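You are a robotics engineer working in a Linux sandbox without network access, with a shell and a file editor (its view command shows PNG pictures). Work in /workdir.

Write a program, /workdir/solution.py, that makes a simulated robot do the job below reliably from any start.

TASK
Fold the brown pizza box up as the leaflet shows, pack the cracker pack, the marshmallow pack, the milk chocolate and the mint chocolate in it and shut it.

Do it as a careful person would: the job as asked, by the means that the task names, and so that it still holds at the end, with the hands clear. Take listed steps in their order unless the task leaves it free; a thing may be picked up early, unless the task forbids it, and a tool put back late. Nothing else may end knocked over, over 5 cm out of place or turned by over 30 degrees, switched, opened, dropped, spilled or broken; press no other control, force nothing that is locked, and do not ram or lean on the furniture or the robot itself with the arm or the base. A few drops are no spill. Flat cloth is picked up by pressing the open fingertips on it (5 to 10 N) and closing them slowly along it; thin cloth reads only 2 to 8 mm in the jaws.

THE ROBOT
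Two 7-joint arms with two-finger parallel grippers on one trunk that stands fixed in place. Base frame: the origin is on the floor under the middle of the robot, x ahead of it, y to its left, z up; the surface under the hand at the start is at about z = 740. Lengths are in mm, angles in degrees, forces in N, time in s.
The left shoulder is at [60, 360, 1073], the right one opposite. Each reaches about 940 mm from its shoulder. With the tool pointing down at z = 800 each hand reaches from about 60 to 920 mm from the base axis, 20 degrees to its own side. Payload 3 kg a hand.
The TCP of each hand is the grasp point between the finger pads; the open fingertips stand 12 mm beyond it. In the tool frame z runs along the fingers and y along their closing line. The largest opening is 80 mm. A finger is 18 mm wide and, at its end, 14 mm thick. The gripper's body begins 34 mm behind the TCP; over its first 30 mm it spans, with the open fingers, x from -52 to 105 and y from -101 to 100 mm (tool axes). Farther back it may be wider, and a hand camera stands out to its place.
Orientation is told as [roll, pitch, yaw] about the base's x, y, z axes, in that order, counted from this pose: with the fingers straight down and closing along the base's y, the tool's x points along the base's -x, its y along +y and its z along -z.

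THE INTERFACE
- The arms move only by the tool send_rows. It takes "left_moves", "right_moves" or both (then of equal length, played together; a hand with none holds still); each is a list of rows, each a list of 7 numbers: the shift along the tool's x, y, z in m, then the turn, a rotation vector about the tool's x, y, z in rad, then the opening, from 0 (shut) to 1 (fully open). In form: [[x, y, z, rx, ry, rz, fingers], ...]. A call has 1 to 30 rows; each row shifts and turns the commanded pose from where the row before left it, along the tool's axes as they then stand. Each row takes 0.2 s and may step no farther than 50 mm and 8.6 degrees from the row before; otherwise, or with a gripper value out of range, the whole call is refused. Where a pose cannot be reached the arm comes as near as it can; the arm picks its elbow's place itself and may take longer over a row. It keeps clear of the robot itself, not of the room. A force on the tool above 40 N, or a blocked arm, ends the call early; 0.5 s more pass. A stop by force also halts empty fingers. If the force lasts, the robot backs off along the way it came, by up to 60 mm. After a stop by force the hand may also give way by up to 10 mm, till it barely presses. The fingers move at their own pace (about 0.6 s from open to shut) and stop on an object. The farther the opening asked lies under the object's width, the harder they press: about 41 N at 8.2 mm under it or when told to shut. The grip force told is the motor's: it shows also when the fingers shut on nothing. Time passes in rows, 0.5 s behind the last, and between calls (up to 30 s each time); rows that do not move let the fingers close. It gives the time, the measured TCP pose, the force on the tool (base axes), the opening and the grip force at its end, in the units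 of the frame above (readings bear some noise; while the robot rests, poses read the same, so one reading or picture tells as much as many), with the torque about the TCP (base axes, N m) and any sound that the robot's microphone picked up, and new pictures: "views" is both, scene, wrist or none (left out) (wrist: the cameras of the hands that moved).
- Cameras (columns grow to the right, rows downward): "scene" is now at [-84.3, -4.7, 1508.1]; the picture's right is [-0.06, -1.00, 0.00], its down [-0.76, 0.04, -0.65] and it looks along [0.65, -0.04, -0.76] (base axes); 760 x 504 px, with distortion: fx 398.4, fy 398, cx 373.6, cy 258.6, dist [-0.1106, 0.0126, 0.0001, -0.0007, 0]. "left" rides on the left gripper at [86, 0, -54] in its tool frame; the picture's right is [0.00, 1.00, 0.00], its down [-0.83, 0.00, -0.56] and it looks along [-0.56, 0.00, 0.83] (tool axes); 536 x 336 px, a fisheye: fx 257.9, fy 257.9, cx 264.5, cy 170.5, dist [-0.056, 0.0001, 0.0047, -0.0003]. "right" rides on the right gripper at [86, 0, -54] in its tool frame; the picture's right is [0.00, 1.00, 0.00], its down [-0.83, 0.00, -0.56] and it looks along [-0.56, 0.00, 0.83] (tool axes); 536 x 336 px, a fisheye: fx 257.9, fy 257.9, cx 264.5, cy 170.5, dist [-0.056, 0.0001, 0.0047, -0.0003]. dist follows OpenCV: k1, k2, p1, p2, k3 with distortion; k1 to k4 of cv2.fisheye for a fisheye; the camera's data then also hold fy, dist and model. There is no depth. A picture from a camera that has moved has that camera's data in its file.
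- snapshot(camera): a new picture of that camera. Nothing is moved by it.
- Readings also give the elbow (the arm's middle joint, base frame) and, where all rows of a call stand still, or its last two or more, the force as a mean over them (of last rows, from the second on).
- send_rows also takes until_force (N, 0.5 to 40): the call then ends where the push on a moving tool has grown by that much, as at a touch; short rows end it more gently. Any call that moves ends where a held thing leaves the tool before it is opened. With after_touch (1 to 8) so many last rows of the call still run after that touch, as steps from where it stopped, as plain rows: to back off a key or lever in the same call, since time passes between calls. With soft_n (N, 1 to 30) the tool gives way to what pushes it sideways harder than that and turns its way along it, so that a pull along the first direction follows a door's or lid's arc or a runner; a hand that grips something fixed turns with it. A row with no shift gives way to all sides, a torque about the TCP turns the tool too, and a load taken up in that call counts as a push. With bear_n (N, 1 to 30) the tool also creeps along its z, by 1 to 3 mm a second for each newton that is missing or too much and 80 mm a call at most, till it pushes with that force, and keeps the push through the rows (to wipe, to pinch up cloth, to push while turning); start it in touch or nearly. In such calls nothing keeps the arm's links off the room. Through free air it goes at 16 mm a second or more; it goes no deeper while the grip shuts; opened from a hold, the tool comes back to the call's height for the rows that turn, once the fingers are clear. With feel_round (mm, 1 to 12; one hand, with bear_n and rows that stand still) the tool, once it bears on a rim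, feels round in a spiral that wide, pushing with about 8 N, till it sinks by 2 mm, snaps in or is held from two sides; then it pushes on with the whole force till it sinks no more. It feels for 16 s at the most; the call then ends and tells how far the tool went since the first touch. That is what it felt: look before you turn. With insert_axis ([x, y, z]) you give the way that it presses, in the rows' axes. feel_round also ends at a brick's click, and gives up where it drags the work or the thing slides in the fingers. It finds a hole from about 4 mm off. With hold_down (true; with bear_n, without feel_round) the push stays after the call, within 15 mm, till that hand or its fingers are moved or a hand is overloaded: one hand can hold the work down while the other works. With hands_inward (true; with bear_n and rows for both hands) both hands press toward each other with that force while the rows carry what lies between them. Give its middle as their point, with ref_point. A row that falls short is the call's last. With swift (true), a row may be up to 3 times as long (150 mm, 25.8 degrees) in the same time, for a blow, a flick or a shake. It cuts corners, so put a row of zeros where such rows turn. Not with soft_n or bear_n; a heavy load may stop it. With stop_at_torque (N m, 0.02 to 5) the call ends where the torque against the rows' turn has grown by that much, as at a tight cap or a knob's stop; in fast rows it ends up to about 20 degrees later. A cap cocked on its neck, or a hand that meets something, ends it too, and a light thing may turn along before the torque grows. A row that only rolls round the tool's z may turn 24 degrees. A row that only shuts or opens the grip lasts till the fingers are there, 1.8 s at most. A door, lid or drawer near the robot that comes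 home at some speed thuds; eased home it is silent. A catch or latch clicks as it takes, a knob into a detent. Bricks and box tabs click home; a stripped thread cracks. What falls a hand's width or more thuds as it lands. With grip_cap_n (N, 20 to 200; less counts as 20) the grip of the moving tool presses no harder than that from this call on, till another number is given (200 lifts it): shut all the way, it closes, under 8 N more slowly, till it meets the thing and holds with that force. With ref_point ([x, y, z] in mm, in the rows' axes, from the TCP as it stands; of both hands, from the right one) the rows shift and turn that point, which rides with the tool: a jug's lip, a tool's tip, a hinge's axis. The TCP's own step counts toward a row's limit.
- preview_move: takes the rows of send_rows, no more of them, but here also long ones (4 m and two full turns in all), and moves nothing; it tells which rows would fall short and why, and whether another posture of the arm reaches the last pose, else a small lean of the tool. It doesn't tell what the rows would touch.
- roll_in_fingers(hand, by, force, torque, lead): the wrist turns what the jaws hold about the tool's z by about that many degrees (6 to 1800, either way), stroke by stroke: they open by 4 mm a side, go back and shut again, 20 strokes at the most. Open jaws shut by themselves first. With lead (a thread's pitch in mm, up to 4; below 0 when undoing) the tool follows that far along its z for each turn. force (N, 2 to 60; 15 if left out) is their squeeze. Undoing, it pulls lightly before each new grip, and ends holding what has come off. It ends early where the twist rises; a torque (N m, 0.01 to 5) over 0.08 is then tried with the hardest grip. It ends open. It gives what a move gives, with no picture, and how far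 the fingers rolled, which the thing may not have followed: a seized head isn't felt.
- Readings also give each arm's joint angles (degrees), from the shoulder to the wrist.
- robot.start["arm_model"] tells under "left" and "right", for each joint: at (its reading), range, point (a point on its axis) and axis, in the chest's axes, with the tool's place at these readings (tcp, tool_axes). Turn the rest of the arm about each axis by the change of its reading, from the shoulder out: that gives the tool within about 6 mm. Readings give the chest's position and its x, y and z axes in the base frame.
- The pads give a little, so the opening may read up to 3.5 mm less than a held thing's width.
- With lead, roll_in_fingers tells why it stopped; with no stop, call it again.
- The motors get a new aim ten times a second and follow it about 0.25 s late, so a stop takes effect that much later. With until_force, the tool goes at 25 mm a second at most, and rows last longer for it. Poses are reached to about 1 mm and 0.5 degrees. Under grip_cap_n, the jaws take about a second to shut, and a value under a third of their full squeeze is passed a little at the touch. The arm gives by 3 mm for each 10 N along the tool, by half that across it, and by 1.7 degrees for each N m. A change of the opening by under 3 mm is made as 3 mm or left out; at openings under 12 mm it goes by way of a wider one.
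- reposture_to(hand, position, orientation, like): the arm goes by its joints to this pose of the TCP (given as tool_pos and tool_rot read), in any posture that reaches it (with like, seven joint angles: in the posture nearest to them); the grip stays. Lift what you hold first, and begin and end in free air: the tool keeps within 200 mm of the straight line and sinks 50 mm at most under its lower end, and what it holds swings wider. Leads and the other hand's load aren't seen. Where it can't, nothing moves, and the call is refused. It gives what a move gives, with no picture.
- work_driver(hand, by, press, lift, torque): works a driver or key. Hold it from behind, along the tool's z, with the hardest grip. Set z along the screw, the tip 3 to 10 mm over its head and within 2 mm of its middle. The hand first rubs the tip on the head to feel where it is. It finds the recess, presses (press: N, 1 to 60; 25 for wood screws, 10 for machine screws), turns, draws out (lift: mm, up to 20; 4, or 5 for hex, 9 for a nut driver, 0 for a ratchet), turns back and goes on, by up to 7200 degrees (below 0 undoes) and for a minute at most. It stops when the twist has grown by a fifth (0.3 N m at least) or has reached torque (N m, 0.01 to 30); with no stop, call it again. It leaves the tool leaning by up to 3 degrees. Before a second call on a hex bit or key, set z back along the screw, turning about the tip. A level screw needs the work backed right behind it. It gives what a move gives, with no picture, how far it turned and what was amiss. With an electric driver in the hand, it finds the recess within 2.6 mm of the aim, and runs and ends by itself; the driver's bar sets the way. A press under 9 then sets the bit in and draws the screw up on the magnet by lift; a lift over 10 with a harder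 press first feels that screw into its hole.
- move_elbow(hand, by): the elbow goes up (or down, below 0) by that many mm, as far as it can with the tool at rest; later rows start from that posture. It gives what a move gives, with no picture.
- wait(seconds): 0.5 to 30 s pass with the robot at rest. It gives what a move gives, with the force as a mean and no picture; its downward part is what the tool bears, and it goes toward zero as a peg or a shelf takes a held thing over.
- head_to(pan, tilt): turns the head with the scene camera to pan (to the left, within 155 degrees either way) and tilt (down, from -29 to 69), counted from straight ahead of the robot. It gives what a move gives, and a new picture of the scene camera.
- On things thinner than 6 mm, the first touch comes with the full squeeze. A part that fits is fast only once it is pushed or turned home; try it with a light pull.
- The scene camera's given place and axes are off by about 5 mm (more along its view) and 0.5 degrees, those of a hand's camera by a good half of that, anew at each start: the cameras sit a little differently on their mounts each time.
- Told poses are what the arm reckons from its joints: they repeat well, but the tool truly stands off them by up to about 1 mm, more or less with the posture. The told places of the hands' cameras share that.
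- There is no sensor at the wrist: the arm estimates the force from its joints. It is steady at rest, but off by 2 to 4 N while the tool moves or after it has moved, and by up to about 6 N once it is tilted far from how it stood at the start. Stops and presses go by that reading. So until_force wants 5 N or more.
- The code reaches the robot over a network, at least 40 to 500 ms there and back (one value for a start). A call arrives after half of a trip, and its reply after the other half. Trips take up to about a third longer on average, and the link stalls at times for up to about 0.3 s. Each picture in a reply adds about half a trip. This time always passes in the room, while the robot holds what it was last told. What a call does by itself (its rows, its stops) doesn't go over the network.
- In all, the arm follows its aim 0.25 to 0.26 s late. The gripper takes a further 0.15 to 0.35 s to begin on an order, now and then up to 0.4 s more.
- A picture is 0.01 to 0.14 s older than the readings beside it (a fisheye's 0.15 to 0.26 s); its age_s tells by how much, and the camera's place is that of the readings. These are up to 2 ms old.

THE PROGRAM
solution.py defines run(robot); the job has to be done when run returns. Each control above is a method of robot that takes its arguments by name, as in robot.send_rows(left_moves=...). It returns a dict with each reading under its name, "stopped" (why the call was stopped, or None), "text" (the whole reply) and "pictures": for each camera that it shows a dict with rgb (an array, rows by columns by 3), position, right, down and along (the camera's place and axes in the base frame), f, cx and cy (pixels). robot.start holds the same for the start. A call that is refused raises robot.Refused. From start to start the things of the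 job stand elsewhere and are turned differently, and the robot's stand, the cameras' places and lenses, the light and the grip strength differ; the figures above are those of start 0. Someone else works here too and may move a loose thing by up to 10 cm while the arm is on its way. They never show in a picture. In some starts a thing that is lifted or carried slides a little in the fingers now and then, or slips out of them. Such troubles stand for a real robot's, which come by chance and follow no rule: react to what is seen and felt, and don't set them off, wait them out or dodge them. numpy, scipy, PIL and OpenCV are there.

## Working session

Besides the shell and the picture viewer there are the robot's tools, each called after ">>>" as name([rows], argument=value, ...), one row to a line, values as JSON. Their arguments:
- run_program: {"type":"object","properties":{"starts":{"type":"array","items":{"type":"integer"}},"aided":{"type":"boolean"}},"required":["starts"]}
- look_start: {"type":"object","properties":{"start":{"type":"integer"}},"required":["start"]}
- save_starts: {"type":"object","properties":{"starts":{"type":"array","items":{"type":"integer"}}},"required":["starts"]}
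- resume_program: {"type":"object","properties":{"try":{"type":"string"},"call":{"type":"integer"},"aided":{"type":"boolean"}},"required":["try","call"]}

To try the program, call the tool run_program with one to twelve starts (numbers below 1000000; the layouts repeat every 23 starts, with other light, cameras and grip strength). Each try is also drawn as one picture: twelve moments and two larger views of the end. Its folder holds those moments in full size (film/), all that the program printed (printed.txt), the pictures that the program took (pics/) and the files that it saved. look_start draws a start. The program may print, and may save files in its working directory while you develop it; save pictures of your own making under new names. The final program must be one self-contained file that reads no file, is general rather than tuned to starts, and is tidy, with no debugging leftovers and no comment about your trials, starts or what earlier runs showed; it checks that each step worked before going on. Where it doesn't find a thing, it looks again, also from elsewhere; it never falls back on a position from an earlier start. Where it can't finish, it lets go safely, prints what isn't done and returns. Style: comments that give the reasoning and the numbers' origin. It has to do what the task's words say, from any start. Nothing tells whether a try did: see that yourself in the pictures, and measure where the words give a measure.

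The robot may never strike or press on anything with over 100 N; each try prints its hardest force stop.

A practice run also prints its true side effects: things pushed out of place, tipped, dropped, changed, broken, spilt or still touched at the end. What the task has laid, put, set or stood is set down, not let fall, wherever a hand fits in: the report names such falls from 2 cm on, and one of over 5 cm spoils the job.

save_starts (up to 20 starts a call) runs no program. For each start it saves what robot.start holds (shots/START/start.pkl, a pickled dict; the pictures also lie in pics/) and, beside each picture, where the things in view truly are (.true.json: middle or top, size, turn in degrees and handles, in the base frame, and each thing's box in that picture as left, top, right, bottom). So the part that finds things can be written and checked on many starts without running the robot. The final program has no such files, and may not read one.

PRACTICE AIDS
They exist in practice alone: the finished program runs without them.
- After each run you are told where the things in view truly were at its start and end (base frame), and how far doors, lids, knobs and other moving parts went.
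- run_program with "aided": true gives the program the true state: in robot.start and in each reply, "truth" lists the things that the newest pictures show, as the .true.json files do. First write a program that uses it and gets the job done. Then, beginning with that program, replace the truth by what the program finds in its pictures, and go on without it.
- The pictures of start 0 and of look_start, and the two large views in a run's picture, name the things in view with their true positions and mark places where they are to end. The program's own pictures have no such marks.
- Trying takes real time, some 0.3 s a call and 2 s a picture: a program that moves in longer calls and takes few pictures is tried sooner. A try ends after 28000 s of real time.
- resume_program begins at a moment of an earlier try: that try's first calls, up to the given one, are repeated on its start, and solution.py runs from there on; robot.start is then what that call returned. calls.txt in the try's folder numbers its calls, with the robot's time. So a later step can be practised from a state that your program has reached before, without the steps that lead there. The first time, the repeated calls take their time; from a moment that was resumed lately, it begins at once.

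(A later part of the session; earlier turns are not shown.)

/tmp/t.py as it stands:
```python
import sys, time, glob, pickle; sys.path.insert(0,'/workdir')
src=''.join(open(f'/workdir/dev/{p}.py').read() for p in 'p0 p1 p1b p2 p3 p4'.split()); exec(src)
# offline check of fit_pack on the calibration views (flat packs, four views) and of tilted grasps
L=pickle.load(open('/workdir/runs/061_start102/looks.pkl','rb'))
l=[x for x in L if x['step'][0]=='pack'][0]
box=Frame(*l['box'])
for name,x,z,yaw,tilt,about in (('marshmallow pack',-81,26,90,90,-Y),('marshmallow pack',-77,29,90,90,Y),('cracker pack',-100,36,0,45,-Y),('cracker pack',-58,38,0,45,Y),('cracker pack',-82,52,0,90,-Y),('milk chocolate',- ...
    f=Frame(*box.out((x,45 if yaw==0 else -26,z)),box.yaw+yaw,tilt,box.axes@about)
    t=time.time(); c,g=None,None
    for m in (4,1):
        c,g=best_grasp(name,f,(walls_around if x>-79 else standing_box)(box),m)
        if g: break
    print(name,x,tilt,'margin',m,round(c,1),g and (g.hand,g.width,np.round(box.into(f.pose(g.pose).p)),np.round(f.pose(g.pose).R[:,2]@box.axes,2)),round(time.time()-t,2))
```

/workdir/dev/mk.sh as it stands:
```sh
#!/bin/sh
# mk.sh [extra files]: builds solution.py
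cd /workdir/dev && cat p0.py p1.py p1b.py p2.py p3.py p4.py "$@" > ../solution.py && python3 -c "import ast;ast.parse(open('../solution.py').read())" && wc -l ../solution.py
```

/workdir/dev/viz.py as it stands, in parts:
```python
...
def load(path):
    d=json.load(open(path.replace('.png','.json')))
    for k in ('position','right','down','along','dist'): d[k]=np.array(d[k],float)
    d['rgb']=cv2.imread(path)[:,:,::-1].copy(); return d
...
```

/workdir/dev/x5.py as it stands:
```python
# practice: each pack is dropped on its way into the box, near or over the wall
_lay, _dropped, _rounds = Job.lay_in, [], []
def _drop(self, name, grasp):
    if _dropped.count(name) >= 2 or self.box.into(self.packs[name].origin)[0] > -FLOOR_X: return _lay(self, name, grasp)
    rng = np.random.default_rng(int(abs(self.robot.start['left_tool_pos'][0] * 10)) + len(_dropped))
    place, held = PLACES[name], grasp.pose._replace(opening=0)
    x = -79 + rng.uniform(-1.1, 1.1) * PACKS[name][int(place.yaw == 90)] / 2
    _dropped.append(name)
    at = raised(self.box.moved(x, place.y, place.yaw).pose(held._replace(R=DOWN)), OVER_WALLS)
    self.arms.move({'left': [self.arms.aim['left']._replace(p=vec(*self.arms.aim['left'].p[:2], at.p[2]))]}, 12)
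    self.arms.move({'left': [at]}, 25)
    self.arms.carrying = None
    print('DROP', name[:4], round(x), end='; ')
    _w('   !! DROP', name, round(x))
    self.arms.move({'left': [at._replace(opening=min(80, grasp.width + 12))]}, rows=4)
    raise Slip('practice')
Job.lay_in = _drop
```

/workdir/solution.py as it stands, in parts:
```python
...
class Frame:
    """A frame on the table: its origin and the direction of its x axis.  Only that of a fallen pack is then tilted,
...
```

```bash
cd /workdir; python3 - <<'E'
s=open('/tmp/t.py').read()
s=s.replace("L=pickle.load(open('/workdir/runs/061_start102/looks.pkl','rb'))\nl=[x for x in L if x['step'][0]=='pack'][0]\nbox=Frame(*l['box'])","box=Frame(450,-100,740,-90)")
open('/tmp/t.py','w').write(s)
E
python3 /tmp/t.py; dev/mk.sh hook.py x5.py; wc -l solution.py
```

```text
marshmallow pack -81 90 margin 4 7.8 ('left', np.float64(75.0), array([-99., -26.,  26.]), array([ 0.,  0., -1.])) 0.01
marshmallow pack -77 90 margin 1 inf None 0.05
cracker pack -100 45 margin 4 3.8 ('left', np.float64(55.0), array([-93.,  45.,  66.]), array([-0.26,  0.  , -0.97])) 0.01
cracker pack -58 45 margin 4 2.6 ('left', np.float64(55.0), array([-65.,  45.,  68.]), array([ 0.,  0., -1.])) 0.0
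cracker pack -82 90 margin 4 1.8 ('left', np.float64(22.0), array([-93.,  45.,  78.]), array([-0., -0., -1.])) 0.01
milk chocolate -90 65 margin 4 3.1 ('left', np.float64(30.0), array([-101.,   45.,   38.]), array([ 0.26,  0.  , -0.97])) 0.01
mint chocolate -81 90 margin 1 6.6 ('left', np.float64(70.0), array([-93., -26.,  22.]), array([ 0.,  0., -1.])) 0.03
1995 ../solution.py
1995 solution.py
```

>>> run_program(starts=[105,107,102,108], aided=true)

```text
start 105: the program ran to its end; ended at 731 s after 388 calls; force stops 1, the hardest at 40 N; side effects: marshmallow pack was let fall 5 cm into its place; picture: runs/063_start105/film.png
truly, at the start (base frame, mm): brown pizza box middle [542.0, -115.0, 741.0], turned -142.0 degrees; cracker pack middle [821.0, -51.0, 751.0], turned -45.0 degrees; brown pizza box inside top [543.0, -116.0, 743.0], turned -142.0 degrees; marshmallow pack middle [721.0, 11.0, 752.0], turned -46.0 degrees; milk chocolate middle [679.0, 158.0, 748.0], turned -72.0 degrees; mint chocolate middle [565.0, 131.0, 748.0], turned -14.0 degrees; brown pizza box back wall middle [609.0, -200.0, 741.0], turned to -0.0 degrees (shut 90.0, open 0.0); brown pizza box right back ear middle [528.0, -263.0, 741.0], turned to 0.0 degrees (shut 90.0, open 0.0); brown pizza box lid middle [673.0, -280.0, 741.0], turned to 0.0 degrees (shut 90.0, open 0.0); brown pizza box right lid wing middle [602.0, -341.0, 741.0], turned to 0.0 degrees (shut 90.0, open 0.0); brown pizza box right side middle [461.0, -179.0, 741.0], turned to 0.0 degrees (shut 90.0, open 0.0); brown pizza box left back ear middle [690.0, -135.0, 741.0], turned to 0.0 degrees (shut 90.0, open 0.0); brown pizza box left lid wing middle [748.0, -225.0, 741.0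], turned to 0.0 degrees (shut 90.0, open 0.0); brown pizza box left side middle [623.0, -51.0, 741.0], turned to 0.0 degrees (shut 90.0, open 0.0); brown pizza box lid flap middle [734.0, -358.0, 741.0], turned to 0.0 degrees (shut 90.0, open 0.0); brown pizza box front wall middle [475.0, -30.0, 741.0], turned to -0.0 degrees (shut 90.0, open 0.0)
truly, at the end (base frame, mm): brown pizza box middle [443.0, -82.0, 741.0], turned -89.0 degrees; cracker pack middle [488.0, -82.0, 754.0], turned -90.0 degrees; brown pizza box inside top [445.0, -82.0, 743.0], turned -89.0 degrees; marshmallow pack middle [417.0, -49.0, 769.0], turned 0.0 degrees; milk chocolate middle [679.0, 158.0, 748.0], turned -72.0 degrees; mint chocolate middle [565.0, 131.0, 748.0], turned -14.0 degrees; brown pizza box right side middle [444.0, -161.0, 766.0], turned to 89.2 degrees (shut 90.0, open 0.0); brown pizza box right back ear middle [527.0, -134.0, 766.0], turned to 83.6 degrees (shut 90.0, open 0.0); brown pizza box right lid wing middle [658.0, -154.0, 760.0], turned to 90.3 degrees (shut 90.0, open 0.0); brown pizza box wall top middle [362.0, -83.0, 790.0], turned to 88.4 degrees (shut 90.0, open 0.0); brown pizza box inner wall middle [366.0, -83.0, 766.0], turned to 90.8 degrees (shut 90.0, open 0.0); brown pizza box front wall middle [359.0, -83.0, 766.0], turned to 89.4 degrees (shut 90.0, open 0.0); brown pizza box back wall middle [551.0, -81.0, 742.0], turned to 0.0 degrees (shut 90.0, open 0.0)
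truly, parts that move: brown pizza box back wall turns from 90 (shut) to 0 (open) degrees: -0 at the start, -1.2 to 3 on the way, 0 at the end; brown pizza box right back ear turns from 90 (shut) to 0 (open) degrees: 0 at the start, -6.8 to 148 on the way, 83.6 at the end; brown pizza box lid turns from 90 (shut) to 0 (open) degrees: 0 at the start, -0.9 to 2.4 on the way, -0 at the end; brown pizza box right lid wing turns from 90 (shut) to 0 (open) degrees: 0 at the start, 0 to 156.7 on the way, 90.3 at the end; brown pizza box right side turns from 90 (shut) to 0 (open) degrees: 0 at the start, 0 to 139.3 on the way, 89.2 at the end; brown pizza box left back ear turns from 90 (shut) to 0 (open) degrees: 0 at the start, -8.5 to 147.5 on the way, 86.3 at the end; brown pizza box left lid wing turns from 90 (shut) to 0 (open) degrees: 0 at the start, 0 to 154.5 on the way, 88.8 at the end; brown pizza box left side turns from 90 (shut) to 0 (open) degrees: 0 at the start, 0 to 140.2 on the way, 89.2 at the end
survey 13 t20; set_out 64 t112; 69 ['buckle'] stopped in row 7 (left hand): the force on the tool passed i
fold_sides 96 t193; fold_ears 130 t263; 162 ['roll_in'] stopped in row 4 (left hand): the held thing left the tool; 
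fold_front 175 t355; fold_wings 210 t428; fold_flap 248 t498; DROP crac -83; The cracker pack slipped out.
DROP mars -57; The marshmallow pack slipped out.
Letting go, since there is no way to take the marshmallow pack.
Letting go, since there is no way to take the marshmallow pack.
Letting go, since there is no way to take the marshmallow pack.
Letting go, since there is no way to take the marshmallow pack.
Letting go, since there is no way to take the marshmallow pack.
Letting go, since there is no way to take the marshmallow pack.
Letting go, since there is no way to take the marshmallow pack.
pack 385 t725; Stopped at packing: it did not work in 8 goes.  Not done: packing, shutting the lid.
let_go 387 t728;

start 107: the program ran to its end; ended at 632 s after 308 calls; force stops 0; side effects: none; picture: runs/063_start107/film.png
truly, at the start (base frame, mm): brown pizza box middle [518.0, -94.0, 741.0], turned -110.0 degrees; cracker pack middle [852.0, 61.0, 751.0], turned 169.0 degrees; brown pizza box inside top [520.0, -95.0, 743.0], turned -110.0 degrees; marshmallow pack middle [705.0, 227.0, 752.0], turned -7.0 degrees; milk chocolate middle [610.0, 123.0, 748.0], turned -18.0 degrees; mint chocolate middle [694.0, 71.0, 748.0], turned 69.0 degrees; brown pizza box right back ear middle [584.0, -228.0, 741.0], turned to 0.0 degrees (shut 90.0, open 0.0); brown pizza box right lid wing middle [688.0, -255.0, 741.0], turned to 0.0 degrees (shut 90.0, open 0.0); brown pizza box back wall middle [620.0, -131.0, 741.0], turned to -0.0 degrees (shut 90.0, open 0.0); brown pizza box lid middle [717.0, -167.0, 741.0], turned to 0.0 degrees (shut 90.0, open 0.0); brown pizza box right side middle [483.0, -191.0, 741.0], turned to 0.0 degrees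 (shut 90.0, open 0.0); brown pizza box lid flap middle [809.0, -200.0, 741.0], turned to 0.0 degrees (shut 90.0, open 0.0); brown pizza box left front ear middle [450.0, 40.0, 741.0], turned to -0.0 degrees (shut 90.0, open 0.0); brown pizza box left lid wing middle [751.0, -80.0, 741.0], turned to 0.0 degrees (shut 90.0, open 0.0); brown pizza box left side middle [553.0, 3.0, 741.0], turned to 0.0 degrees (shut 90.0, open 0.0); brown pizza box left back ear middle [654.0, -35.0, 741.0], turned to 0.0 degrees (shut 90.0, open 0.0)
truly, at the end (base frame, mm): brown pizza box middle [494.0, -79.0, 742.0], turned -91.0 degrees; cracker pack middle [822.0, 302.0, 751.0], turned 169.0 degrees; brown pizza box inside top [496.0, -79.0, 743.0], turned -91.0 degrees; marshmallow pack middle [707.0, 231.0, 752.0], turned -7.0 degrees; milk chocolate middle [610.0, 123.0, 748.0], turned -18.0 degrees; mint chocolate middle [707.0, 126.0, 748.0], turned 68.0 degrees; brown pizza box right side middle [493.0, -158.0, 766.0], turned to 89.0 degrees (shut 90.0, open 0.0); brown pizza box right back ear middle [577.0, -133.0, 766.0], turned to 83.8 degrees (shut 90.0, open 0.0); brown pizza box wall top middle [413.0, -77.0, 790.0], turned to 86.1 degrees (shut 90.0, open 0.0); brown pizza box inner wall middle [417.0, -77.0, 766.0], turned to 93.0 degrees (shut 90.0, open 0.0); brown pizza box front wall middle [410.0, -77.0, 766.0], turned to 89.4 degrees (shut 90.0, open 0.0); brown pizza box right lid wing middle [707.0, -176.0, 742.0], turned to 0.2 degrees (shut 90.0, open 0.0)
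truly, parts that move: brown pizza box right back ear turns from 90 (shut) to 0 (open) degrees: 0 at the start, -6.5 to 148.2 on the way, 83.8 at the end; brown pizza box right lid wing turns from 90 (shut) to 0 (open) degrees: 0 at the start, 0 to 9.5 on the way, 0.2 at the end; brown pizza box back wall turns from 90 (shut) to 0 (open) degrees: -0 at the start, -1.2 to 2.1 on the way, -0 at the end; brown pizza box lid turns from 90 (shut) to 0 (open) degrees: 0 at the start, -0.9 to 0.4 on the way, 0 at the end; brown pizza box right side turns from 90 (shut) to 0 (open) degrees: 0 at the start, 0 to 138.9 on the way, 89 at the end; brown pizza box lid flap turns from 90 (shut) to 0 (open) degrees: 0 at the start, 0 to 0.4 on the way, 0.4 at the end; brown pizza box left front ear turns from 90 (shut) to 0 (open) degrees: -0 at the start, -6.7 to 148.2 on the way, 89.6 at the end; brown pizza box left lid wing turns from 90 (shut) to 0 (open) degrees: 0 at the start, 0 to 156.2 on the way, 89.7 at the end
survey 13 t20; set_out 79 t132; fold_sides 111 t213; fold_ears 145 t285; 177 ['roll_in'] stopped in row 4 (left hand): the held thing left the tool; 
fold_front 190 t377; fold_wings 304 t619; Stopped at folding the wings: it did not work in 4 goes.  Not done: folding the wings, folding the flap, packing, shutting the lid.
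let_go 306 t625;

start 102: the program ran to its end; ended at 980 s after 541 calls; force stops 0; side effects: smores mallows was dropped, not set down; marshmallow pack was let fall 5 cm into its place; picture: runs/063_start102/film.png
truly, at the start (base frame, mm): brown pizza box middle [507.0, -164.0, 741.0], turned -113.0 degrees; cracker pack middle [822.0, 71.0, 751.0], turned 51.0 degrees; brown pizza box inside top [509.0, -164.0, 743.0], turned -113.0 degrees; marshmallow pack middle [701.0, 135.0, 752.0], turned -178.0 degrees; milk chocolate middle [547.0, 24.0, 748.0], turned -66.0 degrees; mint chocolate middle [528.0, 121.0, 748.0], turned -133.0 degrees; brown pizza box back wall middle [607.0, -206.0, 741.0], turned to -0.0 degrees (shut 90.0, open 0.0); brown pizza box right side middle [467.0, -259.0, 741.0], turned to 0.0 degrees (shut 90.0, open 0.0); brown pizza box right back ear middle [566.0, -300.0, 741.0], turned to 0.0 degrees (shut 90.0, open 0.0); brown pizza box left side middle [547.0, -68.0, 741.0], turned to -0.0 degrees (shut 90.0, open 0.0); brown pizza box left back ear middle [646.0, -110.0, 741.0], turned to 0.0 degrees (shut 90.0, open 0.0); brown pizza box lid middle [702.0, -245.0, 741.0], turned to 0.0 degrees (shut 90.0, open 0.0); brown pizza box front wall middle [407.0, -122.0, 741.0], turned to -0.0 degrees (shut 90.0, open 0.0); brown pizza box right lid wing middle [668.0, -332.0, 741.0], turned to 0.0 degrees (shut 90.0, open 0.0); brown pizza box right front ear middle [366.0, -216.0, 741.0], turned to -0.0 degrees (shut 90.0, open 0.0); brown pizza box wall top middle [382.0, -111.0, 741.0], turned to -0.0 degrees (shut 90.0, open 0.0)
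truly, at the end (base frame, mm): brown pizza box middle [451.0, -122.0, 741.0], turned -90.0 degrees; cracker pack middle [498.0, -123.0, 754.0], turned -90.0 degrees; brown pizza box inside top [453.0, -122.0, 743.0], turned -90.0 degrees; marshmallow pack middle [425.0, -117.0, 755.0], turned -179.0 degrees; milk chocolate middle [436.0, 65.0, 748.0], turned -88.0 degrees; mint chocolate middle [528.0, 122.0, 748.0], turned -134.0 degrees; brown pizza box right side middle [451.0, -201.0, 766.0], turned to 89.0 degrees (shut 90.0, open 0.0); brown pizza box right back ear middle [535.0, -174.0, 766.0], turned to 83.6 degrees (shut 90.0, open 0.0); brown pizza box wall top middle [370.0, -121.0, 790.0], turned to 84.2 degrees (shut 90.0, open 0.0); brown pizza box right lid wing middle [666.0, -196.0, 760.0], turned to 89.5 degrees (shut 90.0, open 0.0); brown pizza box inner wall middle [374.0, -121.0, 767.0], turned to 94.9 degrees (shut 90.0, open 0.0); brown pizza box front wall middle [367.0, -121.0, 766.0], turned to 89.4 degrees (shut 90.0, open 0.0); brown pizza box back wall middle [560.0, -122.0, 741.0], turned to 0.0 degrees (shut 90.0, open 0.0); brown pizza box left back ear middle [534.0, -69.0, 766.0], turned to 86.4 degrees (shut 90.0, open 0.0)
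truly, parts that move: brown pizza box back wall turns from 90 (shut) to 0 (open) degrees: -0 at the start, -1.2 to 3.1 on the way, 0 at the end; brown pizza box right side turns from 90 (shut) to 0 (open) degrees: 0 at the start, 0 to 140.7 on the way, 89 at the end; brown pizza box right back ear turns from 90 (shut) to 0 (open) degrees: 0 at the start, -9.6 to 147.9 on the way, 83.6 at the end; brown pizza box left side turns from 90 (shut) to 0 (open) degrees: -0 at the start, -0 to 140.4 on the way, 89 at the end; brown pizza box left back ear turns from 90 (shut) to 0 (open) degrees: 0 at the start, -9 to 147.8 on the way, 86.4 at the end; brown pizza box lid turns from 90 (shut) to 0 (open) degrees: 0 at the start, -1 to 2.4 on the way, -0 at the end; brown pizza box front wall turns from 90 (shut) to 0 (open) degrees: -0 at the start, -0 to 91.2 on the way, 89.4 at the end; brown pizza box right lid wing turns from 90 (shut) to 0 (open) degrees: 0 at the start, 0 to 155.3 on the way, 89.5 at the end
survey 13 t19; set_out 64 t111; fold_sides 96 t192; fold_ears 130 t262; 161 ['roll_in'] stopped in row 3 (left hand): the held thing left the tool; 
fold_front 175 t353; fold_wings 210 t426; fold_flap 245 t491; DROP crac -123; The cracker pack slipped out.
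DROP crac -91; The cracker pack slipped out.
DROP mars -81; The marshmallow pack slipped out.
DROP mars -68; The marshmallow pack slipped out.
DROP milk -110; The milk chocolate slipped out.
Letting go, since there is no way to take the milk chocolate.
Letting go, since there is no way to take the milk chocolate.
Letting go, since there is no way to take the milk chocolate.
Letting go, since there is no way to take the milk chocolate.
Letting go, since there is no way to take the milk chocolate.
Letting go, since there is no way to take the milk chocolate.
pack 538 t974; Stopped at packing: it did not work in 8 goes.  Not done: packing, shutting the lid.
let_go 540 t977;

start 108: the program ran to its end; ended at 618 s after 344 calls; force stops 0; side effects: cracker pack was let fall 3 cm into its place; picture: runs/063_start108/film.png
truly, at the start (base frame, mm): brown pizza box middle [544.0, -37.0, 741.0], turned -138.0 degrees; cracker pack middle [735.0, 48.0, 751.0], turned -152.0 degrees; brown pizza box inside top [545.0, -39.0, 743.0], turned -138.0 degrees; marshmallow pack middle [882.0, 154.0, 752.0], turned 81.0 degrees; milk chocolate middle [528.0, 164.0, 748.0], turned 49.0 degrees; mint chocolate middle [675.0, 189.0, 748.0], turned 170.0 degrees; brown pizza box right lid wing middle [620.0, -258.0, 741.0], turned to 0.0 degrees (shut 90.0, open 0.0); brown pizza box right back ear middle [541.0, -186.0, 741.0], turned to 0.0 degrees (shut 90.0, open 0.0); brown pizza box lid middle [687.0, -193.0, 741.0], turned to 0.0 degrees (shut 90.0, open 0.0); brown pizza box back wall middle [617.0, -117.0, 741.0], turned to -0.0 degrees (shut 90.0, open 0.0); brown pizza box inner wall middle [435.0, 83.0, 741.0], turned to -0.0 degrees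 (shut 90.0, open 0.0); brown pizza box left front ear middle [546.0, 113.0, 741.0], turned to -0.0 degrees (shut 90.0, open 0.0); brown pizza box right side middle [468.0, -107.0, 741.0], turned to 0.0 degrees (shut 90.0, open 0.0); brown pizza box wall top middle [453.0, 63.0, 741.0], turned to -0.0 degrees (shut 90.0, open 0.0); brown pizza box lid flap middle [753.0, -266.0, 741.0], turned to 0.0 degrees (shut 90.0, open 0.0); brown pizza box left lid wing middle [758.0, -133.0, 741.0], turned to 0.0 degrees (shut 90.0, open 0.0)
truly, at the end (base frame, mm): brown pizza box middle [463.0, -89.0, 741.0], turned -90.0 degrees; cracker pack middle [510.0, -43.0, 781.0], turned 91.0 degrees; brown pizza box inside top [465.0, -89.0, 743.0], turned -90.0 degrees; marshmallow pack middle [804.0, 254.0, 752.0], turned 81.0 degrees; milk chocolate middle [587.0, 187.0, 748.0], turned 49.0 degrees; mint chocolate middle [675.0, 189.0, 748.0], turned 170.0 degrees; brown pizza box right side middle [464.0, -169.0, 766.0], turned to 89.0 degrees (shut 90.0, open 0.0); brown pizza box right back ear middle [548.0, -141.0, 766.0], turned to 83.3 degrees (shut 90.0, open 0.0); brown pizza box wall top middle [382.0, -90.0, 790.0], turned to 83.6 degrees (shut 90.0, open 0.0); brown pizza box inner wall middle [386.0, -90.0, 767.0], turned to 95.5 degrees (shut 90.0, open 0.0); brown pizza box right lid wing middle [678.0, -162.0, 760.0], turned to 89.6 degrees (shut 90.0, open 0.0); brown pizza box front wall middle [379.0, -90.0, 766.0], turned to 89.4 degrees (shut 90.0, open 0.0); brown pizza box back wall middle [572.0, -88.0, 742.0], turned to 0.4 degrees (shut 90.0, open 0.0)
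truly, parts that move: brown pizza box right lid wing turns from 90 (shut) to 0 (open) degrees: 0 at the start, 0 to 155.9 on the way, 89.6 at the end; brown pizza box right back ear turns from 90 (shut) to 0 (open) degrees: 0 at the start, -7 to 147.6 on the way, 83.3 at the end; brown pizza box lid turns from 90 (shut) to 0 (open) degrees: 0 at the start, -1.1 to 2.4 on the way, 0.1 at the end; brown pizza box back wall turns from 90 (shut) to 0 (open) degrees: -0 at the start, -1.1 to 1.1 on the way, 0.4 at the end; brown pizza box inner wall turns from 90 (shut) to 0 (open) degrees: -0 at the start, -0 to 108.4 on the way, 95.5 at the end; brown pizza box left front ear turns from 90 (shut) to 0 (open) degrees: -0 at the start, -6.7 to 147.7 on the way, 89.6 at the end; brown pizza box right side turns from 90 (shut) to 0 (open) degrees: 0 at the start, 0 to 139.5 on the way, 89 at the end; brown pizza box wall top turns from 90 (shut) to 0 (open) degrees: -0 at the start, -0 to 98.4 on the way, 83.6 at the end
survey 13 t19; set_out 79 t132; fold_sides 111 t210; fold_ears 145 t278; 172 ['roll_in'] stopped in row 4 (left hand): the held thing left the tool; 
186 ['roll_in'] stopped in row 1 (left hand): the held thing left the tool; 
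fold_front 205 t392; fold_wings 241 t462; fold_flap 279 t531; DROP crac -48; The cracker pack slipped out.
Letting go, since there is no way to take the cracker pack.
Letting go, since there is no way to take the cracker pack.
Letting go, since there is no way to take the cracker pack.
Letting go, since there is no way to take the cracker pack.
Letting go, since there is no way to take the cracker pack.
Letting go, since there is no way to take the cracker pack.
Letting go, since there is no way to take the cracker pack.
pack 341 t612; Stopped at packing: it did not work in 8 goes.  Not done: packing, shutting the lid.
let_go 343 t615;
```

```bash
cd /workdir; awk '/>> fold_wings/{f=1} f' runs/063_start107/log.txt | cut -c1-230 | head -120
```

```text
  >> fold_wings
    >> fold_pair wing
      >> keep_place
      >> raise_rims
191 t382 L7R7 | [-127, 227, 73] F[0, 0, -1] o0.0 | [126, 227, 73] F[-2, -2, -2] o0.0 
        >> feel_table
192 t384 L3R3 | [-127, 227, 17] F[0, 1, -1] o0.0 | [126, 228, 19] F[-2, 1, 0] o0.0 
193 t386 L9R9 | [-127, 226, 13] F[0, 2, 1] o0.0 | [126, 227, 13] F[-2, -1, 4] o0.0 
        >> buckle
194 t388 L2R2 | [-126, 226, 13] F[0, 1, -1] o0.0 | [125, 227, 13] F[-2, 2, 2] o0.0 
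195 t390 L7R7 | [-122, 227, 14] F[-4, 0, -1] o0.0 | [122, 227, 13] F[2, 0, 0] o0.0 
196 t391 L2R2 | [-122, 228, 14] F[-8, 0, -1] o0.0 | [122, 227, 13] F[4, 0, 0] o0.0 
197 t393 L5R5 | [-122, 228, 20] F[-6, 1, -4] o0.0 | [122, 228, 20] F[5, 1, -1] o0.0 
198 t395 L7R7 | [-121, 228, 20] F[-14, 0, -2] o0.0 | [122, 228, 20] F[12, 1, -1] o0.0 
199 t396 L4R4 | [-121, 230, 20] F[-20, 0, -2] o0.0 | [122, 228, 20] F[18, 1, 0] o0.0 
200 t398 L2R2 | [-121, 230, 20] F[-21, 0, -2] o0.0 | [122, 228, 20] F[19, 1, 0] o0.0 
201 t398 L1R1 | [-121, 230, 20] F[-22, 0, -1] o0.0 | [122, 229, 20] F[21, 1, 1] o0.0 
      MOVED brown pizza box [502, -112, 742] [501, -95, 752] since 201 tilt 8
202 t403 L20R20 | [-98, 230, 54] F[-5, 0, 16] o0.0 | [105, 228, 43] F[11, 2, 0] o0.0 
      MOVED brown pizza box [501, -95, 752] [492, -103, 742] since 202 tilt 0
203 t405 L6R6 | [-116, 227, 36] F[0, 0, -1] o0.0 | [115, 228, 35] F[-3, 0, 0] o0.0 
204 t406 L3R3 | [-123, 227, 39] F[1, 0, -1] o0.0 | [121, 227, 39] F[-3, 0, 0] o0.0 
205 t408 L2R2 | [-129, 226, 35] F[1, 0, -1] o0.0 | [128, 228, 36] F[-2, 0, 0] o0.0 
206 t410 L6R6 | [-121, 226, 17] F[0, 1, -1] o0.0 | [120, 228, 16] F[-1, 0, 1] o0.0 
207 t411 L3R3 | [-119, 226, 22] F[0, 0, -2] o0.0 | [118, 228, 21] F[-2, 0, 0] o0.0 
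        >> push_over left
208 t418 L30 | [-59, 227, 28] F[1, -1, 1] o0.0 | [118, 227, 21] F[-1, 1, 0] o0.0 
209 t419 L3 | [-56, 227, 24] F[1, -1, 1] o0.0 | [118, 227, 21] F[-1, 1, 0] o0.0 
210 t423 wait  | [-56, 227, 24] F[1, -1, 1] o0.0 | [118, 227, 21] F[-1, 1, 0] o0.0 
211 t425 L9 | [-83, 227, 44] F[1, 0, -1] o0.0 | [118, 227, 21] F[-2, 1, -1] o0.0 
212 t427 L7 | [-85, 227, 16] F[0, -1, 1] o0.0 | [118, 227, 21] F[-2, 0, 0] o0.0 
        >> push_over right
213 t434 R30 | [-85, 227, 17] F[1, -1, 1] o0.0 | [59, 227, 28] F[-4, 0, 2] o0.0 
214 t435 R3 | [-85, 227, 17] F[1, -1, 1] o0.0 | [56, 227, 23] F[-2, 1, 1] o0.0 
215 t439 wait  | [-85, 227, 17] F[1, -1, 1] o0.0 | [56, 227, 23] F[-2, 1, 1] o0.0 
216 t442 R9 | [-85, 227, 16] F[1, -1, 0] o0.0 | [82, 227, 43] F[-4, 2, 0] o0.0 
217 t444 R7 | [-85, 226, 16] F[1, -1, 0] o0.0 | [84, 228, 15] F[-1, 1, 0] o0.0 
      MOVED brown pizza box [487, -109, 742] [498, -99, 742] since 217 tilt 0
218 t447 L8R8 | [-127, 226, 25] F[2, -1, 0] o0.0 | [127, 228, 24] F[-2, 2, 0] o0.0 
219 t449 L2R2 | [-127, 227, 102] F[1, 0, -1] o0.0 | [127, 227, 102] F[-4, 0, 1] o0.0 
      >> rims_stand
        >> look
220 t450 L1R1 | [-128, 227, 120] F[0, 1, -1] o0.0 | [127, 227, 121] F[-1, 0, 1] o0.0 
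221 t452 L6R6 | [-130, 39, 233] F[0, 0, -1] o80.0 | [129, 40, 233] F[-2, -1, 0] o80.0 
222 t453 reposture_to left | [-130, 40, 232] F[0, 0, -1] o80.0 | [129, 40, 233] F[-2, 0, 0] o80.0 [-30, 35, 73, 116, -39, 60, -25] 
223 t454 reposture_to right | [-130, 40, 232] F[0, 0, -1] o80.0 | [129, 40, 232] F[-2, -1, 1] o80.0 [-74, 24, 90, 133, -31, 52, -58] 
224 snapshot left
225 snapshot right
          >> locate
225 t454 ['fold_wings'] box [499, -100, -86] err [-1.3, -0.8, 0.2] share [0.62] true {'right back ear': 84, 'right side': 89, 'left back ear': 87, 'left side': 89, 'right front ear': 90, 'left front ear': 90, 'front wall': 89, 'wa
        >> measure left wing
      measured left wing 18 q 0.66
      -> left wing 19
        >> measure right wing
      measured right wing 0 q 0.75
      -> right wing 2
      >> keep_place
      >> raise_rims
226 t459 L7R7 | [-128, 226, 73] F[1, -2, 0] o0.0 | [128, 226, 74] F[-3, -1, 0] o0.0 
        >> feel_table
227 t461 L3R3 | [-127, 227, 17] F[1, 1, -1] o0.0 | [128, 227, 18] F[-2, 0, 1] o0.0 
228 t463 L8R8 | [-127, 227, 13] F[1, 1, 0] o0.0 | [128, 226, 13] F[-4, 0, 3] o0.0 
229 t464 L3R3 | [-123, 227, 13] F[0, 1, -1] o0.0 | [125, 227, 13] F[-3, 0, -2] o0.0 
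230 t465 L2R2 | [-122, 227, 15] F[0, 0, -1] o0.0 | [124, 227, 13] F[-3, 0, -2] o0.0 
        >> push_over left
231 t472 L30 | [-65, 229, 33] F[-4, -2, 3] o0.0 | [126, 227, 12] F[1, 0, 0] o0.0 
232 t474 L5 | [-58, 228, 25] F[-4, 0, 4] o0.0 | [126, 227, 12] F[1, 0, 0] o0.0 
233 t478 wait  | [-58, 228, 25] F[-3, 0, 3] o0.0 | [126, 227, 12] F[1, 0, 0] o0.0 
234 t480 L9 | [-84, 228, 42] F[1, -1, 0] o0.0 | [124, 226, 12] F[-2, 0, 0] o0.0 
235 t482 L7 | [-84, 228, 36] F[-6, -12, 35] o0.0 | [124, 226, 13] F[-1, 0, 0] o0.0 
236 t484 L8R8 | [-128, 227, 24] F[1, 1, -1] o0.0 | [129, 226, 24] F[-1, 1, 0] o0.0 
237 t486 L2R2 | [-129, 227, 102] F[1, 0, -1] o0.0 | [129, 226, 102] F[-2, 0, 0] o0.0 
      >> rims_stand
        >> look
238 t487 L1R1 | [-129, 227, 120] F[1, 0, 0] o0.0 | [129, 226, 120] F[-1, 1, -1] o0.0 
239 t489 L6R6 | [-131, 41, 231] F[0, 2, -1] o79.6 | [131, 40, 231] F[-1, 2, 0] o79.6 
240 t490 reposture_to left | [-130, 40, 232] F[1, 1, -1] o79.6 | [131, 39, 232] F[-2, 0, 2] o79.6 [-34, 34, 75, 118, -39, 58, -25] 
241 t491 reposture_to right | [-130, 40, 232] F[1, 0, -1] o79.6 | [129, 40, 232] F[-3, 1, -1] o79.6 [-72, 32, 90, 131, -40, 56, -50] 
242 snapshot left
243 snapshot right
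          >> locate
243 t491 ['fold_wings'] box [499, -101, -87] err [-1.6, -0.9, -0.0] share [0.71] true {'right back ear': 84, 'right side': 89, 'left back ear': 87, 'left side': 89, 'right front ear': 90, 'left front ear': 90, 'front wall': 89, 'w
        >> measure left wing
      measured left wing 87 q 0.62
      -> left wing 87
        >> measure right wing
      measured right wing 0 q 0.74
      -> right wing 1
      >> keep_place
      >> raise_rims
244 t497 L7R7 | [-126, 226, 74] F[-1, 1, -1] o0.0 | [127, 227, 72] F[-1, 1, 0] o0.0 
        >> feel_table
245 t500 L3R3 | [-127, 226, 17] F[2, 0, -2] o0.0 | [127, 227, 17] F[-1, 1, 1] o0.0 
246 t502 L8R8 | [-126, 226, 13] F[0, 0, 1] o0.0 | [126, 227, 13] F[-2, 1, 2] o0.0 
247 t504 L10 | [-85, 226, 15] F[-1, 1, -1] o0.0 | [126, 227, 13] F[-2, 0, 4] o0.0 
        >> buckle
248 t506 R2 | [-85, 226, 15] F[-1, 1, -1] o0.0 | [126, 227, 13] F[0, 1, 1] o0.0 
249 t508 R10 | [-87, 226, 15] F[-6, 0, 0] o0.0 | [120, 228, 13] F[2, 1, -1] o0.0 
250 t510 R5 | [-89, 227, 15] F[-8, 1, 0] o0.0 | [118, 228, 14] F[6, 1, 0] o0.0 
251 t511 R3 | [-89, 227, 15] F[-9, 0, 0] o0.0 | [117, 228, 14] F[9, 0, 0] o0.0 
252 t513 R5 | [-89, 227, 15] F[-10, 1, 1] o0.0 | [117, 228, 21] F[7, -1, 1] o0.0 
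253 t516 R12 | [-93, 229, 15] F[-17, 0, 2] o0.0 | [113, 229, 22] F[17, 0, 0] o0.0 
254 t518 R5 | [-94, 229, 15] F[-20, 0, 2] o0.0 | [111, 229, 21] F[21, 0, 1] o0.0 
255 t519 R3 | [-95, 229, 15] F[-21, 0, 3] o0.0 | [110, 229, 22] F[22, 0, 0] o0.0 
      MOVED brown pizza box [500, -85, 744] [500, -84, 753] since 255 tilt 8
256 t524 R20 | [-97, 230, 15] F[-24, -1, 3] o0.0 | [106, 230, 45] F[25, 1, 4] o0.0 
      MOVED brown pizza box [500, -84, 753] [498, -95, 750] since 256 tilt 6
257 t526 R6 | [-87, 227, 15] F[-5, 2, 1] o0.0 | [118, 228, 36] F[2, 3, -1] o0.0 
      MOVED brown pizza box [498, -95, 750] [497, -98, 742] since 257 tilt 0
258 t527 R3 | [-85, 226, 15] F[-1, 2, 0] o0.0 | [122, 228, 40] F[-2, 0, 1] o0.0 
259 t528 R2 | [-85, 226, 15] F[-1, 2, 0] o0.0 | [128, 228, 36] F[-1, 1, 0] o0.0 
260 t530 R6 | [-85, 226, 15] F[0, 2, 0] o0.0 | [121, 227, 16] F[-1, -1, -2] o0.0 
261 t532 R3 | [-85, 226, 15] F[0, 2, 0] o0.0 | [119, 227, 22] F[-2, 3, 0] o0.0 
        >> push_over right
262 t538 R30 | [-85, 226, 15] F[0, 2, 0] o0.0 | [59, 227, 28] F[-2, 2, 2] o0.0 
263 t540 R3 | [-85, 226, 15] F[0, 2, 0] o0.0 | [56, 227, 24] F[-1, 0, 0] o0.0 
264 t543 wait  | [-85, 226, 15] F[0, 2, 0] o0.0 | [56, 227, 24] F[-1, 0, 0] o0.0 
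265 t546 R9 | [-85, 226, 15] F[0, 2, 0] o0.0 | [83, 228, 43] F[-3, 0, 1] o0.0 
266 t548 R7 | [-85, 226, 15] F[0, 2, 0] o0.0 | [85, 227, 16] F[-4, 1, 0] o0.0 
267 t550 L8R8 | [-128, 226, 24] F[1, 0, 0] o0.0 | [128, 227, 25] F[-3, 2, 0] o0.0 
```

```bash
cd /workdir; for s in 105 102 108; do echo == $s; grep -E "DROP|FIT|move_pack|lay_aside|lay_in|tip_level|!! take|MOVED" runs/063_start$s/log.txt | awk '/DROP/{f=1} f' | uniq | cut -c1-200 | head -50; done
```

```text
== 105
   !! DROP cracker pack -83
      MOVED cracker pack [489, 6, 815] [488, 6, 800] since 257 tilt 1
      FIT cracker pack ([-82, 44, 59], 'yaw', 0, 'tilt', 4) true ([-83, 44, 60], -1, 1)
    >> move_pack cracker pack
      FIT cracker pack ([-80, 44, 59], 'yaw', 0, 'tilt', 3) true ([-81, 44, 60], 0, 1)
      MOVED cracker pack [488, 6, 800] [493, 27, 784] since 292 tilt 43
      >> lay_aside cracker pack
      MOVED cracker pack [487, 25, 783] [487, 25, 846] since 294 tilt 40
      MOVED cracker pack [487, 25, 846] [539, -215, 847] since 295 tilt 40
      MOVED cracker pack [539, -215, 847] [538, -215, 788] since 296 tilt 40
      MOVED cracker pack [538, -215, 783] [539, -224, 751] since 298 tilt 0
    >> move_pack cracker pack
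      >> lay_in cracker pack
      MOVED cracker pack [538, -224, 751] [539, -224, 815] since 313 tilt 0
      MOVED cracker pack [539, -224, 815] [488, -81, 814] since 314 tilt 0
      MOVED cracker pack [488, -81, 814] [488, -82, 754] since 315 tilt 0
    >> move_pack marshmallow pack
      MOVED marshmallow pack [788, 133, 752] [787, 134, 816] since 330 tilt 0
      MOVED marshmallow pack [787, 134, 816] [418, -24, 816] since 331 tilt 0
   !! DROP marshmallow pack -57
      MOVED marshmallow pack [418, -24, 816] [417, -49, 769] since 332 tilt 90
      FIT marshmallow pack ([-33, -24, 28], 'yaw', 90, 'tilt', 89) true ([-34, -26, 29], 89, 90)
    >> move_pack marshmallow pack
   !! move_pack Trouble('there is no way to take the marshmallow pack')
    >> move_pack marshmallow pack
   !! move_pack Trouble('there is no way to take the marshmallow pack')
    >> move_pack marshmallow pack
   !! move_pack Trouble('there is no way to take the marshmallow pack')
    >> move_pack marshmallow pack
   !! move_pack Trouble('there is no way to take the marshmallow pack')
    >> move_pack marshmallow pack
   !! move_pack Trouble('there is no way to take the marshmallow pack')
    >> move_pack marshmallow pack
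   !! move_pack Trouble('there is no way to take the marshmallow pack')
    >> move_pack marshmallow pack
   !! move_pack Trouble('there is no way to take the marshmallow pack')
== 102
   !! DROP cracker pack -123
      MOVED cracker pack [496, 2, 814] [494, 6, 776] since 254 tilt 30
      FIT cracker pack ([-125, 42, 32], 'yaw', 0, 'tilt', 31) true ([-125, 43, 36], 0, 30)
    >> move_pack cracker pack
      >> tip_level cracker pack
      MOVED cracker pack [494, 6, 776] [493, 18, 828] since 275 tilt 1
      >> lay_aside cracker pack
      MOVED cracker pack [493, 17, 835] [431, 82, 751] since 277 tilt 0
      FIT cracker pack ([-203, -20, 6], 'yaw', 1, 'tilt', 1) true ([-203, -20, 11], 0, 0)
    >> move_pack cracker pack
      MOVED cracker pack [429, 82, 751] [429, 83, 815] since 302 tilt 0
      MOVED cracker pack [429, 83, 815] [496, -31, 815] since 303 tilt 0
   !! DROP cracker pack -91
      MOVED cracker pack [496, -31, 815] [496, -24, 788] since 304 tilt 51
      FIT cracker pack ([-97, 46, 43], 'yaw', 1, 'tilt', 53) true ([-96, 45, 48], 0, 51)
    >> move_pack cracker pack
      >> tip_level cracker pack
      MOVED cracker pack [497, -23, 787] [497, -14, 862] since 328 tilt 14
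      >> lay_aside cracker pack
      MOVED cracker pack [497, -14, 867] [429, 58, 776] since 330 tilt 14
      MOVED cracker pack [429, 58, 770] [429, 56, 751] since 333 tilt 0
      FIT cracker pack ([-178, -21, 6], 'yaw', 0, 'tilt', 2) true ([-177, -20, 11], 0, 0)
    >> move_pack cracker pack
      >> lay_in cracker pack
      MOVED cracker pack [428, 56, 751] [428, 57, 815] since 355 tilt 0
      MOVED cracker pack [428, 57, 815] [498, -123, 815] since 356 tilt 0
      MOVED cracker pack [498, -123, 815] [498, -123, 754] since 357 tilt 0
    >> move_pack marshmallow pack
      MOVED marshmallow pack [701, 135, 752] [700, 135, 816] since 372 tilt 0
      MOVED marshmallow pack [700, 135, 816] [426, -40, 815] since 373 tilt 0
   !! DROP marshmallow pack -81
      MOVED marshmallow pack [426, -40, 815] [426, -23, 766] since 374 tilt 90
      FIT marshmallow pack ([-98, -23, 22], 'yaw', -88, 'tilt', 87) true ([-98, -24, 26], -88, 90)
    >> move_pack marshmallow pack
      >> tip_level marshmallow pack
      MOVED marshmallow pack [427, -23, 766] [427, -20, 830] since 398 tilt 125
      >> lay_aside marshmallow pack
      MOVED marshmallow pack [427, -20, 830] [427, -20, 860] since 399 tilt 125
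      MOVED marshmallow pack [427, -20, 860] [454, 47, 806] since 400 tilt 124
      MOVED marshmallow pack [454, 47, 806] [454, 47, 781] since 401 tilt 124
      MOVED marshmallow pack [455, 47, 776] [473, 58, 752] since 403 tilt 180
    >> move_pack marshmallow pack
      >> lay_aside marshmallow pack
      MOVED marshmallow pack [472, 59, 758] [459, 28, 757] since 418 tilt 180
    >> move_pack marshmallow pack
      MOVED marshmallow pack [459, 27, 752] [459, 27, 816] since 435 tilt 180
      MOVED marshmallow pack [459, 27, 816] [424, -55, 816] since 436 tilt 180
   !! DROP marshmallow pack -68
      MOVED marshmallow pack [424, -55, 816] [425, -117, 755] since 437 tilt 0
      FIT marshmallow pack ([-8, -24, 12], 'yaw', 90, 'tilt', 1) true ([-6, -25, 15], -90, 0)
== 108
   !! DROP cracker pack -48
      MOVED cracker pack [509, -39, 815] [510, -43, 781] since 288 tilt 33
      FIT cracker pack ([-45, 48, 39], 'yaw', 1, 'tilt', 34) true ([-46, 46, 41], 0, 33)
    >> move_pack cracker pack
   !! move_pack Trouble('there is no way to take the cracker pack')
    >> move_pack cracker pack
   !! move_pack Trouble('there is no way to take the cracker pack')
    >> move_pack cracker pack
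   !! move_pack Trouble('there is no way to take the cracker pack')
    >> move_pack cracker pack
   !! move_pack Trouble('there is no way to take the cracker pack')
    >> move_pack cracker pack
   !! move_pack Trouble('there is no way to take the cracker pack')
    >> move_pack cracker pack
   !! move_pack Trouble('there is no way to take the cracker pack')
    >> move_pack cracker pack
   !! move_pack Trouble('there is no way to take the cracker pack')
```

```bash
cd /workdir; awk '/>> fold_wings/{f=1} f' runs/063_start107/log.txt | cut -c1-200 | sed -n 128,175p; echo =====; awk '/>> fold_wings/{f=1} f' runs/061_start107/log.txt | cut -c1-200 | head -32
```

```text
273 snapshot left
274 snapshot right
          >> locate
274 t556 ['fold_wings'] box [498, -100, -89] err [-0.7, -1.1, 0.8] share [0.64] true {'right back ear': 84, 'right side': 89, 'left back ear': 87, 'left side': 89, 'right front ear': 90, 'left front e
        >> measure left wing
      measured left wing 87 q 0.61
      -> left wing 86
        >> measure right wing
      measured right wing 3 q 0.64
      -> right wing 2
      >> keep_place
      >> raise_rims
275 t562 L7R7 | [-126, 228, 73] F[-1, 0, -1] o0.0 | [127, 227, 72] F[-1, -1, 0] o0.0 
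        >> feel_table
276 t563 L3R3 | [-127, 228, 18] F[1, 1, 1] o0.0 | [126, 227, 17] F[-1, 1, 0] o0.0 
277 t566 L8R8 | [-127, 228, 13] F[1, 0, 1] o0.0 | [127, 227, 13] F[0, 1, 4] o0.0 
278 t568 L10 | [-85, 228, 16] F[0, 0, -1] o0.0 | [127, 227, 13] F[0, 2, 5] o0.0 
        >> buckle
279 t570 R2 | [-85, 228, 16] F[0, 0, -1] o0.0 | [126, 227, 13] F[1, 2, 3] o0.0 
280 t572 R10 | [-86, 229, 16] F[-4, 0, 0] o0.0 | [120, 228, 13] F[5, 2, -1] o0.0 
281 t574 R4 | [-88, 229, 16] F[-6, -1, 0] o0.0 | [119, 228, 13] F[7, 1, 0] o0.0 
282 t575 R2 | [-89, 229, 16] F[-8, 0, 0] o0.0 | [118, 228, 13] F[9, 1, 2] o0.0 
283 t577 R5 | [-89, 229, 16] F[-8, 0, 1] o0.0 | [117, 228, 21] F[7, 3, -1] o0.0 
284 t580 R13 | [-92, 231, 16] F[-15, 0, 2] o0.0 | [113, 229, 21] F[15, 2, 0] o0.0 
285 t582 R7 | [-94, 231, 16] F[-19, 0, 3] o0.0 | [111, 228, 21] F[18, -1, -1] o0.0 
      MOVED brown pizza box [499, -85, 744] [494, -79, 742] since 285 tilt 0
286 t587 R20 | [-84, 229, 20] F[-1, -2, 5] o0.0 | [85, 227, 43] F[-1, 2, 0] o0.0 
287 t589 R6 | [-84, 229, 20] F[-1, -2, 5] o0.0 | [116, 227, 36] F[-4, 2, 2] o0.0 
288 t590 R3 | [-84, 229, 20] F[-1, -2, 5] o0.0 | [123, 227, 39] F[-4, 0, 0] o0.0 
289 t591 R2 | [-84, 229, 20] F[-1, -2, 5] o0.0 | [128, 227, 36] F[-2, -1, 0] o0.0 
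290 t593 R6 | [-84, 229, 20] F[-1, -1, 4] o0.0 | [121, 227, 17] F[-1, 1, 1] o0.0 
291 t594 R3 | [-84, 229, 20] F[-1, -2, 5] o0.0 | [119, 227, 22] F[-1, -1, 0] o0.0 
        >> push_over right
292 t601 R30 | [-84, 229, 20] F[-1, -1, 4] o0.0 | [59, 227, 29] F[-1, -1, -1] o0.0 
293 t603 R3 | [-84, 229, 20] F[-1, -2, 5] o0.0 | [56, 227, 23] F[-3, 3, 1] o0.0 
294 t606 wait  | [-84, 229, 20] F[-1, -1, 5] o0.0 | [56, 227, 23] F[-3, 3, 1] o0.0 
295 t609 R9 | [-84, 229, 20] F[1, -1, 4] o0.0 | [83, 227, 44] F[-4, 3, 1] o0.0 
296 t611 R7 | [-84, 229, 20] F[-1, -1, 5] o0.0 | [85, 228, 16] F[-2, -1, 1] o0.0 
297 t613 L8R8 | [-128, 228, 24] F[1, 1, 0] o0.0 | [128, 227, 25] F[-3, 1, -2] o0.0 
298 t614 L2R2 | [-128, 228, 102] F[1, 0, -2] o0.0 | [128, 228, 103] F[0, 2, 0] o0.0 
      >> rims_stand
        >> look
299 t615 L1R1 | [-128, 227, 121] F[1, 0, -1] o0.0 | [129, 227, 120] F[-1, 3, 0] o0.0 
300 t617 L6R6 | [-130, 39, 232] F[0, 0, 0] o79.6 | [130, 40, 231] F[-1, 2, -1] o80.0 
301 t618 reposture_to left | [-130, 40, 232] F[0, 0, -1] o79.6 | [130, 40, 232] F[-2, 2, -2] o80.0 [-32, 35, 74, 116, -40, 60, -28] 
302 t619 reposture_to right | [-130, 40, 232] F[0, 0, -1] o79.6 | [130, 40, 232] F[-2, 3, -2] o80.0 [-74, 29, 92, 133, -37, 54, -49] 
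303 snapshot left
304 snapshot right
=====
  >> fold_wings
    >> fold_pair wing
      >> keep_place
      >> raise_rims
191 t381 L7R7 | [-127, 226, 73] F[1, -1, -1] o0.0 | [127, 226, 72] F[-1, -1, -1] o0.0 
        >> feel_table
192 t383 L3R3 | [-127, 226, 17] F[0, 0, 0] o0.0 | [127, 227, 18] F[-3, 0, 1] o0.0 
193 t385 L8R8 | [-126, 226, 13] F[1, -1, 1] o0.0 | [127, 227, 13] F[-1, 2, 3] o0.0 
        >> buckle
194 t386 L2R2 | [-126, 226, 13] F[0, 1, -1] o0.0 | [126, 227, 13] F[-2, -1, 2] o0.0 
195 t388 L7R7 | [-122, 226, 13] F[-3, 0, -1] o0.0 | [122, 226, 13] F[3, 1, 2] o0.0 
196 t389 L2R2 | [-122, 227, 13] F[-7, -1, 0] o0.0 | [122, 227, 13] F[5, 1, 0] o0.0 
197 t391 L5R5 | [-122, 227, 20] F[-4, 0, -3] o0.0 | [122, 227, 21] F[3, 1, -1] o0.0 
198 t393 L7R7 | [-121, 229, 20] F[-16, 0, -2] o0.0 | [122, 227, 21] F[14, 0, 1] o0.0 
199 t394 L3R3 | [-121, 229, 20] F[-19, 0, -2] o0.0 | [122, 227, 20] F[18, 1, 0] o0.0 
200 t396 L2R2 | [-121, 229, 19] F[-21, 0, -2] o0.0 | [122, 228, 20] F[20, 0, 0] o0.0 
201 t397 L2R2 | [-120, 230, 19] F[-22, 0, -1] o0.0 | [122, 228, 20] F[21, -1, 0] o0.0 
202 t401 L20R20 | [-104, 229, 46] F[-12, 0, 5] o0.0 | [105, 228, 49] F[12, -3, 9] o0.0 
203 t403 L6R6 | [-116, 227, 35] F[1, 0, -1] o0.0 | [116, 227, 35] F[-3, 0, 1] o0.0 
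204 t405 L3R3 | [-123, 227, 39] F[1, -1, -2] o0.0 | [122, 227, 39] F[-2, 1, -1] o0.0 
205 t406 L2R2 | [-128, 227, 36] F[1, 0, -1] o0.0 | [129, 226, 35] F[-1, 0, 0] o0.0 
206 t408 L6R6 | [-122, 227, 16] F[0, -1, -1] o0.0 | [121, 227, 16] F[0, 0, 0] o0.0 
207 t409 L3R3 | [-120, 226, 21] F[-2, 0, -2] o0.0 | [119, 226, 21] F[0, 0, 0] o0.0 
        >> push_over left
208 t416 L30 | [-61, 228, 29] F[-4, 0, 3] o0.0 | [121, 227, 23] F[2, 3, 3] o0.0 
209 t417 L3 | [-58, 227, 25] F[-4, 1, 3] o0.0 | [121, 227, 22] F[2, 3, 3] o0.0 
210 t421 wait  | [-58, 227, 24] F[-4, -1, 2] o0.0 | [121, 227, 22] F[2, 3, 2] o0.0 
211 t423 L9 | [-84, 227, 42] F[1, 0, -2] o0.0 | [119, 226, 22] F[-1, 1, 1] o0.0 
212 t425 L7 | [-85, 226, 16] F[-1, 0, 0] o0.0 | [119, 226, 22] F[-1, 1, 1] o0.0 
        >> push_over right
213 t432 R30 | [-87, 227, 16] F[-5, 0, 0] o0.0 | [61, 227, 30] F[1, 0, 4] o0.0 
214 t433 R3 | [-87, 227, 16] F[-5, 0, 0] o0.0 | [58, 227, 25] F[1, 2, 3] o0.0 
```

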